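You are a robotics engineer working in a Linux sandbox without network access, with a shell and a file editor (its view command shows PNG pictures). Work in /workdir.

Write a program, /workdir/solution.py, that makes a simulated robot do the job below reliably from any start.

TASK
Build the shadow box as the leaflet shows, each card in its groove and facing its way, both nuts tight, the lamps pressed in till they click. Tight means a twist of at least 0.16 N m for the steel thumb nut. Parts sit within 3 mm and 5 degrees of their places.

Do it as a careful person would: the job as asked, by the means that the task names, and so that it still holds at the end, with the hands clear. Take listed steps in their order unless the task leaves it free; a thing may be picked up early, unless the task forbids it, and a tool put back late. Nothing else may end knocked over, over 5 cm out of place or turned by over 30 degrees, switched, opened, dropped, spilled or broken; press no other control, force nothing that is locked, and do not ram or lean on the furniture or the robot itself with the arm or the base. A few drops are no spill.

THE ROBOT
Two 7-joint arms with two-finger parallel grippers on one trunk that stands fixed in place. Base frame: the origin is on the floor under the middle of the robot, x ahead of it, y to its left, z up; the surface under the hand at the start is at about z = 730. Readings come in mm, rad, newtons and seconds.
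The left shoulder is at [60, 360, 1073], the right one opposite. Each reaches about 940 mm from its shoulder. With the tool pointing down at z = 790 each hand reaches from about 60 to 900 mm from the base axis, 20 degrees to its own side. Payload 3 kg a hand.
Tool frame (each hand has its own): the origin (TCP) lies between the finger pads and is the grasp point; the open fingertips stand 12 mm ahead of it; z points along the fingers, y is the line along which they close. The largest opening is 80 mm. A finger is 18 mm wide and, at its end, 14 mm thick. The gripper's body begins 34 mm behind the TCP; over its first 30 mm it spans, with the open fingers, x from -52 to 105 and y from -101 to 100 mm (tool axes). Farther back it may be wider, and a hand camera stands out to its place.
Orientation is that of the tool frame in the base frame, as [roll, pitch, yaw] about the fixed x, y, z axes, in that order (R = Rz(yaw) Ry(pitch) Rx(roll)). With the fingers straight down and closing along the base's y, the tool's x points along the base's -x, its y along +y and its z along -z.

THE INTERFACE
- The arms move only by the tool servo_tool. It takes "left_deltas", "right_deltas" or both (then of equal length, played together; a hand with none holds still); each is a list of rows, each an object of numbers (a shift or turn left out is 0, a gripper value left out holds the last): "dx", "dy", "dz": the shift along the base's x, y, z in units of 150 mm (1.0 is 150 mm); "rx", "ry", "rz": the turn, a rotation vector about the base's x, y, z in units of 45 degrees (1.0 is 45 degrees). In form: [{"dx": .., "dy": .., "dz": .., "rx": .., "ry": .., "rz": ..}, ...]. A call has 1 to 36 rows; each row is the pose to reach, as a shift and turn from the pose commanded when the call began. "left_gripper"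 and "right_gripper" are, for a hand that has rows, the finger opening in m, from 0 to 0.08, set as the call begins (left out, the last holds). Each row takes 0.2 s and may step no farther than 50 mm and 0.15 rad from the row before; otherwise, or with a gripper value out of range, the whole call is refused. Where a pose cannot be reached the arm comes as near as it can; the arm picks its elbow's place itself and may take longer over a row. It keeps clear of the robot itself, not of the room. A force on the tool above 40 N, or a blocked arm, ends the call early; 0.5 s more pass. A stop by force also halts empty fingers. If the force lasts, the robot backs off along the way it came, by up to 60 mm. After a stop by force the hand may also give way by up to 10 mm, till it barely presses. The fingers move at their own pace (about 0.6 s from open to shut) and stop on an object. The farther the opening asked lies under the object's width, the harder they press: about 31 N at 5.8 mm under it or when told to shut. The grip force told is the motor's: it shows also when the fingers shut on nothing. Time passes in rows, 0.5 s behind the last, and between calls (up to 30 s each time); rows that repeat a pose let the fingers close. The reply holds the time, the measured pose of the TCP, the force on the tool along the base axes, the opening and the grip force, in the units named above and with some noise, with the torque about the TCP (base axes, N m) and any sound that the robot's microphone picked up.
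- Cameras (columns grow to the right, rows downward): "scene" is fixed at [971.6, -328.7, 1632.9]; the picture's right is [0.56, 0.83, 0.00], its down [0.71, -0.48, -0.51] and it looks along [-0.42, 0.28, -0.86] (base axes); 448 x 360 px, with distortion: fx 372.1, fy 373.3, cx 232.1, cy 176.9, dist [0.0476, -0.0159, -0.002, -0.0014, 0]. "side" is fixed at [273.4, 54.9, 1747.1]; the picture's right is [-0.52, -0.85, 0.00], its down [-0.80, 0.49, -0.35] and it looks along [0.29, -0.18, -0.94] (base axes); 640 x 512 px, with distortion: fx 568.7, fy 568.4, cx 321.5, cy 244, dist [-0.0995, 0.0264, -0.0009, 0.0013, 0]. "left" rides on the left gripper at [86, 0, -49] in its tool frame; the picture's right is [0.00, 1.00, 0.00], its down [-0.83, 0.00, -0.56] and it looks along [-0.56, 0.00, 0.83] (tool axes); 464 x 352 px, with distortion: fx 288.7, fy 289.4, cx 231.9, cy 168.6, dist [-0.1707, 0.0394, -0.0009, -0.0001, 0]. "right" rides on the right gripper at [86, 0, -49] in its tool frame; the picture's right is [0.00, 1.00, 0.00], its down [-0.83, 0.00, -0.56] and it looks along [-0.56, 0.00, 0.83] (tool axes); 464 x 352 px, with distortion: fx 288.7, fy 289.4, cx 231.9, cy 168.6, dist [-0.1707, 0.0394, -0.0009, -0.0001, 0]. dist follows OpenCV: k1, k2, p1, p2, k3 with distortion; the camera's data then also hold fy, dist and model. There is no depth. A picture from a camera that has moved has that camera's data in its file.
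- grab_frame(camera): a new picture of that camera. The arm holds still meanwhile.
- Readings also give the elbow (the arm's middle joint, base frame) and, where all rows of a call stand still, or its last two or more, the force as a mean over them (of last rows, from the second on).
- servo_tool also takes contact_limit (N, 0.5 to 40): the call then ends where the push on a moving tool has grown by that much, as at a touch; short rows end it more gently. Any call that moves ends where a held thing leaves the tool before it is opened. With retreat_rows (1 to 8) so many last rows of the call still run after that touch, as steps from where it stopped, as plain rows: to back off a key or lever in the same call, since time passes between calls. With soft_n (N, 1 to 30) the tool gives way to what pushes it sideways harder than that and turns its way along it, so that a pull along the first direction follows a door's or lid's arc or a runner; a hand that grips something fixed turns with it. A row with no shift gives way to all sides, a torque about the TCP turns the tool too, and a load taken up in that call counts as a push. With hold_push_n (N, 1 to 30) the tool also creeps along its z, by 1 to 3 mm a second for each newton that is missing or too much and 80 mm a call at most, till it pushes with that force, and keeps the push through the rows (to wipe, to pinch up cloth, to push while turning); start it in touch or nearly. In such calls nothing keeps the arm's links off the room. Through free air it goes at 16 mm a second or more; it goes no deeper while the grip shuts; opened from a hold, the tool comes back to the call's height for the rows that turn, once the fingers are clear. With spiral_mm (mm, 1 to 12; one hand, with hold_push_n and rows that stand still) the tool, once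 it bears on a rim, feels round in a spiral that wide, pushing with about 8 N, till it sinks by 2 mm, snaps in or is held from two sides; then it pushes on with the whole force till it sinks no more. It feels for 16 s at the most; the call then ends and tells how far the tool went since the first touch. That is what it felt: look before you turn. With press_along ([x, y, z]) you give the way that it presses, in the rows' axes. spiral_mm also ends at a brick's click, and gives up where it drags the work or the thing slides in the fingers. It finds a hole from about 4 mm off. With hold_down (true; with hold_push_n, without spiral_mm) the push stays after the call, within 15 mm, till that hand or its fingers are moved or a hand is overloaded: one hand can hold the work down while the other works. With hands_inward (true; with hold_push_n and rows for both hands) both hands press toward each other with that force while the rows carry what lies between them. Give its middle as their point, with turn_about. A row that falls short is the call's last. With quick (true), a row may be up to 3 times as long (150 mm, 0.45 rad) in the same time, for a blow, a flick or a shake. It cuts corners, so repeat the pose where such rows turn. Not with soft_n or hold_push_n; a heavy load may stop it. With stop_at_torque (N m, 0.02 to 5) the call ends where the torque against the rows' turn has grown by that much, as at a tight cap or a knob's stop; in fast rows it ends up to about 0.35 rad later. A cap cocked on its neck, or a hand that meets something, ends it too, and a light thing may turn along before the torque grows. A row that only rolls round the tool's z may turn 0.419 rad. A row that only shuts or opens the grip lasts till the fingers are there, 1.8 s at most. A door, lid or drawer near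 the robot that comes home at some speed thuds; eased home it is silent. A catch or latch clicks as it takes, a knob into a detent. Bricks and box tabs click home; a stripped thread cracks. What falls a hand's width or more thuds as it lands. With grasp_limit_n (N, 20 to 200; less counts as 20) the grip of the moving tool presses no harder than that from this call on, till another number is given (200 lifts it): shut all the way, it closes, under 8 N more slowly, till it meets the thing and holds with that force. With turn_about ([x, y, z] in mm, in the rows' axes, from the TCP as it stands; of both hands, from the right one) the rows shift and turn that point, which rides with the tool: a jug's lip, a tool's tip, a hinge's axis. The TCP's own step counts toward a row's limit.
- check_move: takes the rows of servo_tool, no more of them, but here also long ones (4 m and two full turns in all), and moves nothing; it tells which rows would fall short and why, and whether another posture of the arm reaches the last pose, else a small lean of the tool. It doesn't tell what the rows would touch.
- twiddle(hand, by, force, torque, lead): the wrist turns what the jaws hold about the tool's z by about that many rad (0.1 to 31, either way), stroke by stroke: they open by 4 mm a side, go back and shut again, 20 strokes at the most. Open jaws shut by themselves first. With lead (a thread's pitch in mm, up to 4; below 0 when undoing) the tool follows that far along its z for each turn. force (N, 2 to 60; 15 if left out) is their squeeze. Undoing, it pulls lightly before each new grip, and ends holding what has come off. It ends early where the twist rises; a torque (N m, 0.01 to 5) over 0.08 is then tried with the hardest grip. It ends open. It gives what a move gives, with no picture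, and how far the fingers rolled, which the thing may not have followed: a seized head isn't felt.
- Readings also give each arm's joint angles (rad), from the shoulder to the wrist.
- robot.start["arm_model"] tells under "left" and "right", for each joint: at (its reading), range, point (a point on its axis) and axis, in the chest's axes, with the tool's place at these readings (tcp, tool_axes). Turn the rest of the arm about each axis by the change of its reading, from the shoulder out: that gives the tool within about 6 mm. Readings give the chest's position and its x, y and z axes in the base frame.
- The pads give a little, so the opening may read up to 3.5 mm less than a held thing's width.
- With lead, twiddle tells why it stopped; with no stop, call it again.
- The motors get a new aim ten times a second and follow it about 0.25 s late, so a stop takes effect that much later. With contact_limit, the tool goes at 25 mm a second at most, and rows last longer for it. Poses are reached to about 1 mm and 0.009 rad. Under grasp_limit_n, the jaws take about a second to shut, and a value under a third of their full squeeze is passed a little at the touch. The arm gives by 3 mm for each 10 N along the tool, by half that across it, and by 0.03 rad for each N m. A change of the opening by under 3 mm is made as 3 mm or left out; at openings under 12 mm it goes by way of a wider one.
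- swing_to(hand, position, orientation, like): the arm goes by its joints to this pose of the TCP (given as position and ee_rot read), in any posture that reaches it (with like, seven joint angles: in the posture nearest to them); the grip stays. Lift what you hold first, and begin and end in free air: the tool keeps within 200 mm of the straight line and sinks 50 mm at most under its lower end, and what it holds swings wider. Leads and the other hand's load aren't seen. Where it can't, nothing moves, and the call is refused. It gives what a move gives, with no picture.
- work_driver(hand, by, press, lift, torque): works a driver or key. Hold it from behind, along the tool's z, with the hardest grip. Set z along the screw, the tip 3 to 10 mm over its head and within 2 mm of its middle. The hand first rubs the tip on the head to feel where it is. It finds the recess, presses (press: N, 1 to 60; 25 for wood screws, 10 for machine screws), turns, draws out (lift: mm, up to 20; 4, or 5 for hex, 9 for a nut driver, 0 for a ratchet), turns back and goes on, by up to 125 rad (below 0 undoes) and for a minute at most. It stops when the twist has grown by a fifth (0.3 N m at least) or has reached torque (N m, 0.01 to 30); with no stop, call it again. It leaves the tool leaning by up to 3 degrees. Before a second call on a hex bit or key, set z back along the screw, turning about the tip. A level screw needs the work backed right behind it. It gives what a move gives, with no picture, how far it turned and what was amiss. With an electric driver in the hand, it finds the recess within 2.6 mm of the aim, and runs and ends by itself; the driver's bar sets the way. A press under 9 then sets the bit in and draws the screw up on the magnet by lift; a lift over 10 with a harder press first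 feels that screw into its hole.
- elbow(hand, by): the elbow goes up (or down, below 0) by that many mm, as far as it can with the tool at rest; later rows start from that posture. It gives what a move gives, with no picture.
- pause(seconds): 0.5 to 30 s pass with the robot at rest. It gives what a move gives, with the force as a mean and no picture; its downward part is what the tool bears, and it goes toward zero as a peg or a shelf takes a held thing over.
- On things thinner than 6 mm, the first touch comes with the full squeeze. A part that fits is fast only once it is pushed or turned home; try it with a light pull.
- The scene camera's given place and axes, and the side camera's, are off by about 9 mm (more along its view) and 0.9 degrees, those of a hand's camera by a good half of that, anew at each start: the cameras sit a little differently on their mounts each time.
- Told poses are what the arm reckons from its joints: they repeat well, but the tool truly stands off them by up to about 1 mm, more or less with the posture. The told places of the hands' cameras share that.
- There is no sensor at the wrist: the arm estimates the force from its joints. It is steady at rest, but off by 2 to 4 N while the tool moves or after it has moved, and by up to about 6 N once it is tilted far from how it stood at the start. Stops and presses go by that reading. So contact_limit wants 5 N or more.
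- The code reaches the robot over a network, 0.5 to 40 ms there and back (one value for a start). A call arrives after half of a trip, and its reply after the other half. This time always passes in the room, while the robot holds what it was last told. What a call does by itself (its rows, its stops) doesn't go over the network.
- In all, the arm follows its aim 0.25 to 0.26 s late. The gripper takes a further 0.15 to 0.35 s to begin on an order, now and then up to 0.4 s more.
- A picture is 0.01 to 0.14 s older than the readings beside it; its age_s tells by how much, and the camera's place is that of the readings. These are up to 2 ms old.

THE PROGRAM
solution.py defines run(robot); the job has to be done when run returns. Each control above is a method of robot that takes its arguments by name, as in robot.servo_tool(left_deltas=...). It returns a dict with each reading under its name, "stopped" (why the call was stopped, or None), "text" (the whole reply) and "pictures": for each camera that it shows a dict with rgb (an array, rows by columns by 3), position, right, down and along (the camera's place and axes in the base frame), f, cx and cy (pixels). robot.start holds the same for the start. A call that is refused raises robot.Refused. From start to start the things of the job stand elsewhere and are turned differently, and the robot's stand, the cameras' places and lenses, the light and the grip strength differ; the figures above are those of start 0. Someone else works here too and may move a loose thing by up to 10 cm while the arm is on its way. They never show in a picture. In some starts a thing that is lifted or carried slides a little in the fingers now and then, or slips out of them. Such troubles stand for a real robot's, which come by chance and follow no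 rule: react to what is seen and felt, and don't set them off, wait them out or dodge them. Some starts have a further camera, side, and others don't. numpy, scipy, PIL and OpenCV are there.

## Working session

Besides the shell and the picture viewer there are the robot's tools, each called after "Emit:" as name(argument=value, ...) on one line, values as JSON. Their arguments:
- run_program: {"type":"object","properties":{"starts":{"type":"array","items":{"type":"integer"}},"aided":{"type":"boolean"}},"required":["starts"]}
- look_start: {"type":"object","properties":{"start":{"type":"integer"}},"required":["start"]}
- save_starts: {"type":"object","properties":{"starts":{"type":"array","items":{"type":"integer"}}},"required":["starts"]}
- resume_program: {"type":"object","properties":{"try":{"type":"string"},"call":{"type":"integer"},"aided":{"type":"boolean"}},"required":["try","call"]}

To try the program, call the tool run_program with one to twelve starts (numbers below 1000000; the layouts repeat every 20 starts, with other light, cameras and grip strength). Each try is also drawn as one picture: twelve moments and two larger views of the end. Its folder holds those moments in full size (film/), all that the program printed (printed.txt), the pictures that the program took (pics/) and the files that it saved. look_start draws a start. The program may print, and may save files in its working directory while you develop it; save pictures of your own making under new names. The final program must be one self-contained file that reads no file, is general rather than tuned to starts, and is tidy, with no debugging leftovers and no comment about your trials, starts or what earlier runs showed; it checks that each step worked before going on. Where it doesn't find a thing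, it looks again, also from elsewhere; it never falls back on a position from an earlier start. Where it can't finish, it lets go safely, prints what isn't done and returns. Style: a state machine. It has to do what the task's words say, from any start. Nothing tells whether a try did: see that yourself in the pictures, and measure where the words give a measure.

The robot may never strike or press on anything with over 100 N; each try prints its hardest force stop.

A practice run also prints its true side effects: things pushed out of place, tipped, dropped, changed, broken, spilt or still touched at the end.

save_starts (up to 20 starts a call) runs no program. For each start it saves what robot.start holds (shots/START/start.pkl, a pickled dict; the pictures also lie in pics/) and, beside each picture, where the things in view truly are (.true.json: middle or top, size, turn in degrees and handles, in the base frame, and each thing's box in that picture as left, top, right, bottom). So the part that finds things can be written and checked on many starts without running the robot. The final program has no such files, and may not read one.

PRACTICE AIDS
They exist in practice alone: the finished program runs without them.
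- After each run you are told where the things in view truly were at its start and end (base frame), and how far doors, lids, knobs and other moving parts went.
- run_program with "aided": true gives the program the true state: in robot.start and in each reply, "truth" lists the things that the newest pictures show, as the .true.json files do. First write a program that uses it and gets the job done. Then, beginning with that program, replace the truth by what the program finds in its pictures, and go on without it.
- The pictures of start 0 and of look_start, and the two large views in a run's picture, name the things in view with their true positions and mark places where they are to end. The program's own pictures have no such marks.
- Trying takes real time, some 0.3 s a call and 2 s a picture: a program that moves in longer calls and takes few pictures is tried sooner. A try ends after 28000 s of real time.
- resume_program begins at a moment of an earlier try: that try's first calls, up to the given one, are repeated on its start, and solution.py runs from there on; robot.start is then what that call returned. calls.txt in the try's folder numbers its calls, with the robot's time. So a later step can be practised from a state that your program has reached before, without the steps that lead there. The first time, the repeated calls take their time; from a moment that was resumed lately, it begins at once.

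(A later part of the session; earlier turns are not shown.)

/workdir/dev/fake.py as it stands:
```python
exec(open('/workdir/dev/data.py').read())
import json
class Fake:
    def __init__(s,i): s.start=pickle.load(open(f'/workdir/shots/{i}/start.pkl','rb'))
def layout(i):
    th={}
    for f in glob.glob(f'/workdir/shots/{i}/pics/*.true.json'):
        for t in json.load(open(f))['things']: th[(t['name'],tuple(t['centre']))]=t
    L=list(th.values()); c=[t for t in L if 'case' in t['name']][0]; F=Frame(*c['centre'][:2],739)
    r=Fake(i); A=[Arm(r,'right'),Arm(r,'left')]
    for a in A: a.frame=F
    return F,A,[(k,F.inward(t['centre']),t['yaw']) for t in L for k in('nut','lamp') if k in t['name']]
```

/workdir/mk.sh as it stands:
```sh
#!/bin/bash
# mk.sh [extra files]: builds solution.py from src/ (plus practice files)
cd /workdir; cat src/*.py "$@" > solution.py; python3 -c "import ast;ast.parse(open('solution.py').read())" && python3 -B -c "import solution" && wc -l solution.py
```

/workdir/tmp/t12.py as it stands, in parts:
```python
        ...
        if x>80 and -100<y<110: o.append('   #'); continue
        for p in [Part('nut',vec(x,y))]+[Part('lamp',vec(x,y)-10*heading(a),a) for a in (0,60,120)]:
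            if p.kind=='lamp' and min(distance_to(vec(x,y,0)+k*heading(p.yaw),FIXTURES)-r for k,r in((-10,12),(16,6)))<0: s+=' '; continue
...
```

```bash
cd /workdir; sed -n 1,270p src/g_job.py
```

```text
# ---------------------------------------------------------------- the job

STUDS = {'right nut': (0, -76.5), 'left nut': (0, 76.5)}
SOCKETS = {'left lamp': (55.5, 35), 'right lamp': (55.5, -35)}
LID_TOP, HANDLE_TOP, NUT_TOP, LAMP_TOP = 117.0, 135.0, 130.0, 137.0
NUT_TORQUE = 0.3

# Ways of looking: the point looked at, the distance, the yaw (for the right hand) and the pitch.
CASE_VIEWS = [((0, 0, 90), 235, yaw, pitch) for yaw, pitch in
              ((-60, 20), (-25, -8), (10, 25), (45, -5), (80, 22), (115, 0), (150, 20), (185, -5))]
CASE_VIEWS += [((122, 0, 10), 320, 90, 34), ((40, -130, 10), 320, 90, 34), ((-130, -30, 10), 320, 0, 34)]
RACK_VIEWS = [((-80, 215, 90), 230, 0, 10), ((60, 215, 90), 230, 0, 10), ((-17, 215, 100), 270, -90, 30)]
BOARD_VIEWS = [((122, 0, 10), 320, 90, 34), ((70, -200, 10), 320, 90, 34), ((-110, -210, 10), 320, 0, 34),
               ((-130, 0, 10), 320, 0, 34), ((-20, 130, 10), 320, 0, 34)]

# Where to go on after trouble in a state; a state that is not listed is tried again.
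AFTER_TROUBLE = {'move_lid': 'survey', 'rake': 'survey',
                 'take_card': 'find_card', 'insert_card': 'find_card', 'check_card': 'find_card',
                 'take_lid': 'survey', 'place_lid': 'check_lid', 'take_part': 'survey', 'move_part': 'survey',
                 'start_nut': 'check_stud', 'tighten_nut': 'check_stud', 'insert_lamp': 'press_lamp'}


class Job:
    """The state machine. A state is a method that does one step, checks it and returns the next state."""

    def __init__(self, robot):
        self.robot = robot
        self.arms = self.right, self.left = Arm(robot, 'right'), Arm(robot, 'left')
        self.to_do = [*GROOVES, 'lid', *STUDS, *SOCKETS]
        self.cards, self.parts, self.lid, self.case = {}, [], None, Frame()
        self.at_work, self.held, self.part = None, None, None
        self.tries = collections.Counter()

    def run(self, state):
        while state:
            try:
                state = state()
            except (Trouble, self.robot.Refused) as trouble:
                print(f'{state.__name__}: {trouble}')
                state = self.recover(state)
        print('Not done: ' + ', '.join(self.to_do) if self.to_do else 'The shadow box is built.')

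    def count(self, name):
        """Counts a try at something for the item in hand; returns how many came before it."""
        key = name, len(self.to_do)
        self.tries[key] += 1
        return self.tries[key] - 1

    def recover(self, state):
        """Puts back what is held, lifts the hand clear and chooses where to go on."""
        if self.held and self.holding():
            with only_reported(self.robot):
                self.set_down(self.held)
        with only_reported(self.robot):
            self.lift_clear()
        if state == self.finish:
            return None
        if self.count('trouble') >= 9:
            return self.finish
        return getattr(self, AFTER_TROUBLE.get(state.__name__, state.__name__))

    def choose(self):
        if not self.to_do:
            return self.finish
        if self.to_do[0] in GROOVES:
            return self.take_card
        return self.take_lid if self.to_do[0] == 'lid' else self.take_part

    def done(self):
        print(f'The {self.to_do.pop(0)} is in place.')

    def finish(self):
        self.lift_clear()
        self.park()
        return None

    # ------------------------------------------------------------ common moves

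    def large_solids(self, without=None):
        """Everything that stands on the board but the loose nuts and lamps."""
        solids = FIXTURES + [solid(*at, 0, 0, LAMP_TOP + 1, radius=12) for name, at in SOCKETS.items()
                             if name not in self.to_do]
        if 'pane' in self.to_do:
            solids.append(CARDS_IN_RACK)
        if self.lid not in (None, without):
            solids += lid_solids(self.lid)
        return solids

    def solids(self, without=None):
        return self.large_solids(without) + part_solids(part for part in self.parts if part is not without)

    def go(self, arm, pose, grip=None):
        """Takes a hand over everything to a pose, with the other one out of the way."""
        if self.at_work is not arm:
            self.park()
        self.at_work = arm
        way = route(arm, pose, self.solids(), self.held.level if self.held else LEVEL)
        if way is None:
            raise Trouble(f'there is no free way for the {arm.side} hand')
        arm.move(*way, grip=grip)
        arm.raise_elbow()

    def park(self):
        arm = self.at_work
        if arm:
            self.go(arm, arm.frame.pose_inward(arm.rest))
        self.at_work = None

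    def look(self, arm, target, distance, yaw, pitch):
        """A list with the view of a point; it is empty if no pose in reach shows that point."""
        pose = plan_view(arm, vec(*target), distance, yaw, pitch, self.solids())
        if pose is None:
            return []
        self.go(arm, pose, grip=80)
        return [arm.picture()]

    def look_round(self, arm, ways, turn=0):
        mirror = -1 if arm is self.left else 1
        return [view for target, distance, yaw, pitch in ways
                for view in self.look(arm, target, distance, mirror * yaw + turn, pitch)]

    def holding(self):
        return max(0.6, self.held.width - 4.5) < self.held.arm.width < self.held.opening - 3

    def check_hold(self):
        if not self.holding():
            raise Trouble(f'the fingers stand {self.held.arm.width:.1f} mm apart on a thing of {self.held.width} mm')

    def take(self, grasp):
        arm = grasp.arm
        self.go(arm, shifted(grasp.pose, vec(0, 0, 30)), grip=grasp.opening)
        if arm.touch(grasp.pose, 8, 5):
            raise Trouble('the fingers met something on their way down')
        self.held = grasp
        arm.set_grip(0)
        self.check_hold()
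        arm.move(shifted(grasp.pose, vec(0, 0, 30)), step=10)
        arm.move(at_height(grasp.pose, grasp.level))
        self.check_hold()

    def lower(self, pose, sideways, slack, step):
        """Lowers what is held to a pose. Where it meets something too early, it tries again a little to each side."""
        arm = self.held.arm
        for steps in (0, 1, -1, 2, -2, 3, -3):
            goal = shifted(pose, steps * sideways)
            if steps:
                arm.move(shifted(arm.goal, vec(0, 0, 4)), at_height(goal, arm.goal[2] + 4))
            arm.touch(goal, 7, step)
            self.check_hold()
            if arm.pose[2] < pose[2] + slack:
                return
        raise Trouble('what is held does not go down to its place')

    def set_down(self, release):
        self.go(release.arm, shifted(release.pose, vec(0, 0, 42)))
        self.lower(release.pose, 1.2 * attitude(release.pose)[:, 1], 12, 5)
        self.lift_clear()

    def lift_clear(self, opening=None):
        """Lets go of what is held and goes straight up."""
        arm = self.at_work
        if self.held:
            arm.set_grip(opening or self.held.opening)
        self.held = None
        if arm and arm.goal[2] < LEVEL:
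            arm.move(at_height(arm.goal, LEVEL))

    def over_case(self, at, z):
        """The right hand's easiest upright pose over a point of the case."""
        pose = make_pose(self.case.outward([*at, z]))
        return make_pose(pose[:3], self.right.middle_yaw(pose))

    def feel_top(self, at, expected):
        """The height of what stands at a point of the case, felt with shut fingers; None if there is nothing."""
        arm, pose = self.right, self.over_case(at, expected + 12)
        self.go(arm, shifted(pose, vec(0, 0, 22)), grip=0)
        return arm.pose[2] - 12 if arm.touch(shifted(pose, vec(0, 0, -5)), 7, 2) else None

    # ------------------------------------------------------------ finding things

    def find_case(self):
        for arm in self.arms:
            arm.move(at_height(arm.goal, arm.rest[2]), arm.rest)
        views = []
        for pose in ((400, -60, 1130, 0, 0, 0), (450, -60, 1150, 0, 22, 0), (450, 200, 1150, 0, 12, 0),
                     (450, -200, 1150, 0, 12, 0)):
            self.left.move(vec(*pose))
            views.append(self.left.picture())
            frame, score = find_board(views)
            if len(views) > 1 and score > 0.6:
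                self.left.frame = self.right.frame = frame
                self.at_work = self.left
                return self.measure_left
        raise Trouble('the case is not in sight')

    def calibrate(self, arm):
        """Finds the case exactly, and with it how the hand's camera sits on its mount."""
        views = self.look_round(arm, CASE_VIEWS, 12 * self.count(arm.side))
        rough, _ = find_board([view.place(Frame(), arm.mount_error) for view in views])
        frame, mount_error, share = calibrate(views, rough, arm.mount_error)
        if share < 0.7 or np.linalg.norm(frame.origin - arm.frame.origin) > 30:
            raise Trouble('the edges of the case are not clear')
        arm.frame, arm.mount_error = frame, mount_error

    def measure_left(self):
        self.calibrate(self.left)
        self.right.frame = self.left.frame
        return self.read_rack

    def read_rack(self):
        self.cards = match_cards(self.look_round(self.left, RACK_VIEWS, -20 * self.count('rack')))
        if not self.cards:
            raise Trouble('the cards in the rack cannot be told apart')
        return self.measure_right

    def measure_right(self):
        self.calibrate(self.right)
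        return self.survey

    def measure_case(self):
        """Finds where the case has got to between its cleats."""
        arm = self.right
        views = self.look_round(arm, CASE_VIEWS[2:7], 12 * self.count('case'))
        spread = vec(2, 2, 0.3, 1, 0, 0, 0, 0, 0, 0)
        frame, _, share = fit_edges(views, case_edges(), arm.frame, arm.mount_error, spread, (6, 3, 2, 2))
        if share < 0.6:
            raise Trouble('the edges of the case are not clear')
        self.case = Frame(*arm.frame.inward(frame.origin)[:2], 0, frame.yaw - arm.frame.yaw)
        return self.choose

    def survey(self):
        """Looks over the board for the lid and for the nuts and lamps that are still loose."""
        wanted = collections.Counter(name.split()[1] for name in self.to_do if name in STUDS or name in SOCKETS)
        self.parts, self.lid = [], None
        views = []
        for turn in (0, 70, -70):
            views += self.look_round(self.right, BOARD_VIEWS, turn)
            if 'lid' in self.to_do:
                self.lid = self.lid or find_lid(views, self.large_solids())
            found = find_parts(views, self.large_solids())
            self.parts = [part for kind in wanted for part in [p for p in found if p.kind == kind][:wanted[kind]]]
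            if len(self.parts) == sum(wanted.values()) and (self.lid or 'lid' not in self.to_do):
                break
        return self.clear_gap if 'pane' in self.to_do else self.choose

    def look_closely(self, part):
        views = self.look(self.right, part.at + vec(0, 0, 11), 190, self.right.goal[3], 34)
        found = find_parts(views, self.large_solids()) if views else []
        near = [seen for seen in found if seen.kind == part.kind and np.linalg.norm(seen.at - part.at) < 20]
        if not near:
            raise Trouble(f'the {part.kind} is not where it was')
        part.at, part.yaw = near[0].at, near[0].yaw

    # ------------------------------------------------------------ parts behind the case

    def clear_gap(self):
        """Sees to parts that lie where no hand fits, while there is a card to push them out with."""
        for part in sorted(self.parts, key=lambda part: part.at[1]):
            if part.at[0] > 20 and not easy_to_take(self.arms, part, FIXTURES) and self.count('rake') < 6:
                self.part = part
                way_out = plane(np.arange(0, 161, 10), np.arange(-165, -99, 10), 0)
                in_the_way = self.lid and distance_to(way_out, lid_solids(self.lid)).min() < 0
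                return self.move_lid if in_the_way else self.rake
        return self.choose

    def move_lid(self):
        grasp = self.aim_at_lid()
        release, lid = plan_lid_move(grasp, self.lid, self.solids(self.lid))
```

```bash
cd /workdir; sed -n 270,520p src/g_job.py
```

```text
        release, lid = plan_lid_move(grasp, self.lid, self.solids(self.lid))
        if release:
            self.take(grasp)
            self.set_down(release)
            self.lid = lid
        return self.rake

    def rake(self):
        arm = self.right
        self.look_closely(self.part)
        stroke = plan_stroke(arm, self.part, self.solids(self.part))
        if stroke is None:
            raise Trouble(f'there is no room to push the {self.part.kind} out')
        self.pick_card(arm, min((self.cards[name] for name in GROOVES if name in self.to_do), key=lambda card: card.x))
        self.go(arm, shifted(stroke[0], vec(0, 0, 25)))
        if arm.touch(stroke[0], 7, 5):
            raise Trouble('the card came down on something')
        for pose in stroke[1:]:
            if arm.touch(pose, 9, 5):
                break
        arm.move(shifted(arm.goal, vec(0, 4, 0)))
        self.set_down(self.held.at(shifted(self.held.pose, vec(0, 0, 6))))
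        return self.survey

    # ------------------------------------------------------------ cards

    def look_at_card(self, arm, x, y, z):
        """A view of an upright card's top bar from a little before it."""
        before = (70, 45, 95)[self.count('card') % 3]
        return self.look(arm, (x - before, y, z + 7), 170, -90 if arm is self.left else 90, 26)

    def is_in_rack(self, arm, card):
        """Looks whether a card stands in its slot, and where along it."""
        for view in self.look_at_card(arm, card.x, card.y, 93):
            y = card_middle(view, card.x, card.y)
            if card.shows([view], card.x, y, 93):
                card.y = y
                return True
        return False

    def pick_card(self, arm, card):
        if card.handled and not self.is_in_rack(arm, card):
            raise Trouble('the card is not in its slot')
        card.handled = True
        self.take(card_grasp(arm, card))

    def take_card(self):
        card = self.cards[self.to_do[0]]

        def fitness(arm):
            pose = card_grasp(arm, card).pose
            return min(arm.ease(pose, at_height(pose, CARD_LEVEL)), 0.3) + 0.1 * (arm is self.at_work)

        self.pick_card(max(self.arms, key=fitness), card)
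        return self.insert_card

    def insert_card(self):
        arm = self.held.arm
        pose = self.case.pose_outward(vec(GROOVES[self.to_do[0]], 0, 188, *self.held.pose[3:]))
        self.go(arm, at_height(pose, 214))
        self.lower(pose, 1.3 * attitude(pose)[:, 0], 4, 2.5)
        if arm.touch(at_height(arm.goal, 125), 7, 5):
            raise Trouble('the card sticks in its groove')
        self.check_hold()
        self.lift_clear(14)
        return self.check_card

    def check_card(self):
        name = self.to_do[0]
        x, y, _ = self.case.outward([GROOVES[name], 0, 0])
        if not self.cards[name].shows(self.look_at_card(self.at_work or self.right, x, y, 103), x, y, 103):
            raise Trouble(f'the {name} does not show in its groove')
        self.done()
        return self.measure_case if self.to_do[0] == 'lid' else self.choose

    def find_card(self):
        in_rack = self.is_in_rack(self.at_work or self.right, self.cards[self.to_do[0]])
        return self.measure_case if in_rack else self.check_card

    # ------------------------------------------------------------ lid

    def aim_at_lid(self):
        if self.lid is None:
            raise Trouble('the lid is not in sight')
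        views = self.look(self.right, self.lid.origin, 230, 45, 34)
        lid, agreeing = fit_lid(views[0], self.lid, 5) if views else (None, 0)
        if agreeing < 3:
            raise Trouble('the lid is not where it was')
        self.lid = lid
        grasp = best_grasp([(lid_grasp(self.right, lid, 90), 0), (lid_grasp(self.right, lid, -90), 1)], self.solids(lid))
        if grasp is None:
            raise Trouble('there is no room to take the lid')
        return grasp

    def take_lid(self):
        self.take(self.aim_at_lid())
        return self.place_lid

    def place_lid(self):
        arm = self.right
        pose = arm.unwound(self.case.pose_outward(vec(-5, 0, LID_TOP + 10, self.held.pose[3] - self.lid.yaw, 0, 0)))
        self.go(arm, at_height(pose, 160))
        arm.touch(pose)
        if arm.pose[2] > 139:
            arm.press(10, spiral_mm=4)
            arm.touch(at_height(arm.goal, pose[2]))
        self.check_hold()
        if arm.pose[2] > 139:
            raise Trouble('the lid does not go over the studs')
        self.lift_clear()
        return self.check_lid

    def check_lid(self):
        top = self.feel_top((-5, 0), HANDLE_TOP)
        self.lift_clear()
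        if top is None:
            return self.measure_case
        if top > HANDLE_TOP + 3:
            self.lid = self.case.moved(0, 0, top - HANDLE_TOP + LID_TOP, 0)
            return self.take_lid
        self.lid = None
        self.done()
        return self.read_sockets

    def read_sockets(self):
        """Takes the case's place from the open lamp holes in its lid."""
        holes = np.array([(*at, 5) for name, at in SOCKETS.items() if name in self.to_do])
        lid = self.case.moved(0, 0, LID_TOP, 0)
        views = self.look(self.right, lid.outward([50, 0, 0]), 170, 45 + 45 * (self.count('sockets') % 4), 34)
        lid, agreeing = fit_lid(views[0], lid, 5, holes) if views else (None, 0)
        if agreeing < len(holes):
            raise Trouble('the lamp holes are not in sight')
        self.case = Frame(*lid.origin[:2], 0, lid.yaw)
        return self.choose

    # ------------------------------------------------------------ nuts and lamps

    def take_part(self):
        """Takes a part of the kind that is next, or else one that is in its way."""
        if self.count('take') > 12:
            return self.finish
        kind = self.to_do[0].split()[1]
        wanted = [part for part in self.parts if part.kind == kind]
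        in_the_way = [part for part in self.parts if part.kind != kind
                      and any(np.linalg.norm(part.at - other.at) < 130 for other in wanted)]
        for part in wanted + in_the_way:
            if plan_grasp(self.arms, part, self.solids(part))[0]:
                self.look_closely(part)
                grasp, working = plan_grasp(self.arms, part, self.solids(part))
                if grasp:
                    self.part = part
                    self.parts.remove(part)
                    self.take(grasp)
                    if not working or part.kind != kind or grasp.arm is self.left:
                        return self.move_part
                    return self.start_nut if kind == 'nut' else self.insert_lamp
        raise Trouble(f'no {kind} can be taken')

    def move_part(self):
        release, part = plan_set_down(self.held, self.part, self.right, self.solids())
        if release is None:
            raise Trouble(f'there is no free place for the {self.part.kind}')
        self.set_down(release)
        self.parts.insert(0, part)
        return self.take_part

    def start_nut(self):
        arm, pose = self.right, self.over_case(STUDS[self.to_do[0]], 134)
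        self.go(arm, at_height(pose, 153))
        arm.touch(pose, 6, 2)
        sank = arm.pose[2] > 139 and 'sank' in (arm.press(8, spiral_mm=4) or '')
        self.check_hold()
        if arm.pose[2] > (145 if sank else 139):
            raise Trouble('the nut does not go onto the stud')
        arm.set_grip(self.held.opening)
        self.held = None
        arm.move(at_height(pose, 138), step=3)
        return self.tighten_nut

    def check_stud(self):
        """Feels whether there is a nut on the stud."""
        arm, stud = self.right, STUDS[self.to_do[0]]
        top = self.feel_top(stud, NUT_TOP) or NUT_TOP
        arm.move(self.over_case(stud, top + 16))
        arm.set_grip(37)
        width = 0 if arm.touch(self.over_case(stud, top + 3)) else arm.set_grip(0)
        arm.set_grip(37)
        if width > 20:
            return self.tighten_nut
        self.lift_clear()
        return self.survey

    def tighten_nut(self):
        arm, stud = self.right, STUDS[self.to_do[0]]
        for _ in range(5):
            if arm.goal[2] < NUT_TOP + 3:
                arm.move(at_height(arm.goal, NUT_TOP + 4))
            stopped = arm.twiddle(by=31, force=15, torque=NUT_TORQUE, lead=1)
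            if stopped:
                break
        if 'torque asked for' not in (stopped or ''):
            raise Trouble(f'the nut does not get tight: {stopped}')
        self.lift_clear()
        top = self.feel_top(stud, NUT_TOP)
        if top is None or top > NUT_TOP + 2.5:
            raise Trouble('the nut does not lie on the lid')
        self.done()
        return self.read_sockets

    def insert_lamp(self):
        arm, socket = self.right, self.case.outward([*SOCKETS[self.to_do[0]], LID_TOP])
        entry = plan_lamp_entry(self.held, self.part, socket, self.solids())
        if entry is None:
            raise Trouble('there is no room to put the lamp in')
        self.go(arm, shifted(entry.pose, vec(0, 0, 22)))
        self.check_hold()
        arm.sounds = ''
        arm.touch(entry.pose, 7, 2)
        if arm.pose[2] > entry.pose[2] + 6:
            arm.press(8, spiral_mm=5, press_along=[0, 0, -1])
        if arm.pose[2] > entry.pose[2] + 6:
            raise Trouble('the lamp does not go into its hole')
        self.lift_clear()
        return self.press_lamp

    def press_lamp(self):
        arm, socket = self.right, SOCKETS[self.to_do[0]]
        if self.feel_top(socket, LAMP_TOP) is None:
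            self.lift_clear()
            return self.survey
        arm.press(30, rows=15)
        if 'snap' not in arm.sounds:
            arm.touch(shifted(arm.goal, vec(0, 0, -3)), 6, 0.5)
        self.lift_clear()
        if 'snap' not in arm.sounds:
            lamp, lid = self.feel_top(socket, LAMP_TOP), self.feel_top((40, 0), LID_TOP)
            if lamp is None or lid is None or lamp - lid > LAMP_TOP - LID_TOP + 0.5:
                raise Trouble('the lamp does not click home')
        self.done()
        return self.read_sockets if self.to_do else self.finish


def run(robot):
    job = Job(robot)
    job.run(job.find_case)
```

```bash
cd /workdir; cat tmp/t12.py; sed -i 's/vec(x,y)-10\*heading(a)/vec(x,y,0)-10*heading(a)/' tmp/t12.py; (for n in 7 2 0; do nice python3 tmp/t12.py $n > tmp/map$n.txt 2>&1; done) > /dev/null 2>&1 &
./mk.sh dev/spy.py dev/watch.py; python3 -c "import solution"; wc -l solution.py
```

```text
exec(open('/workdir/dev/fake.py').read())
i=int(sys.argv[1]); F,A,T=layout(i); print('layout',i,F.origin)
xs=range(-175,165,15); print('     ',*[f'{x:4d}' for x in xs])
for y in list(range(130,-150,-15))+[-190,-220,-250,-280,-300]:
    o=[]
    for x in xs:
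        s=''
        if distance_to(vec(x,y,0),FIXTURES)<14: o.append('    '); continue
        if x>80 and -100<y<110: o.append('   #'); continue
        for p in [Part('nut',vec(x,y))]+[Part('lamp',vec(x,y)-10*heading(a),a) for a in (0,60,120)]:
            if p.kind=='lamp' and min(distance_to(vec(x,y,0)+k*heading(p.yaw),FIXTURES)-r for k,r in((-10,12),(16,6)))<0: s+=' '; continue
            g,w=plan_grasp(A,p,FIXTURES); s+='X' if g is None else '.'
        o.append(s)
    print(f'{y:5d}',*o,flush=True)
1621 solution.py
1621 solution.py
```

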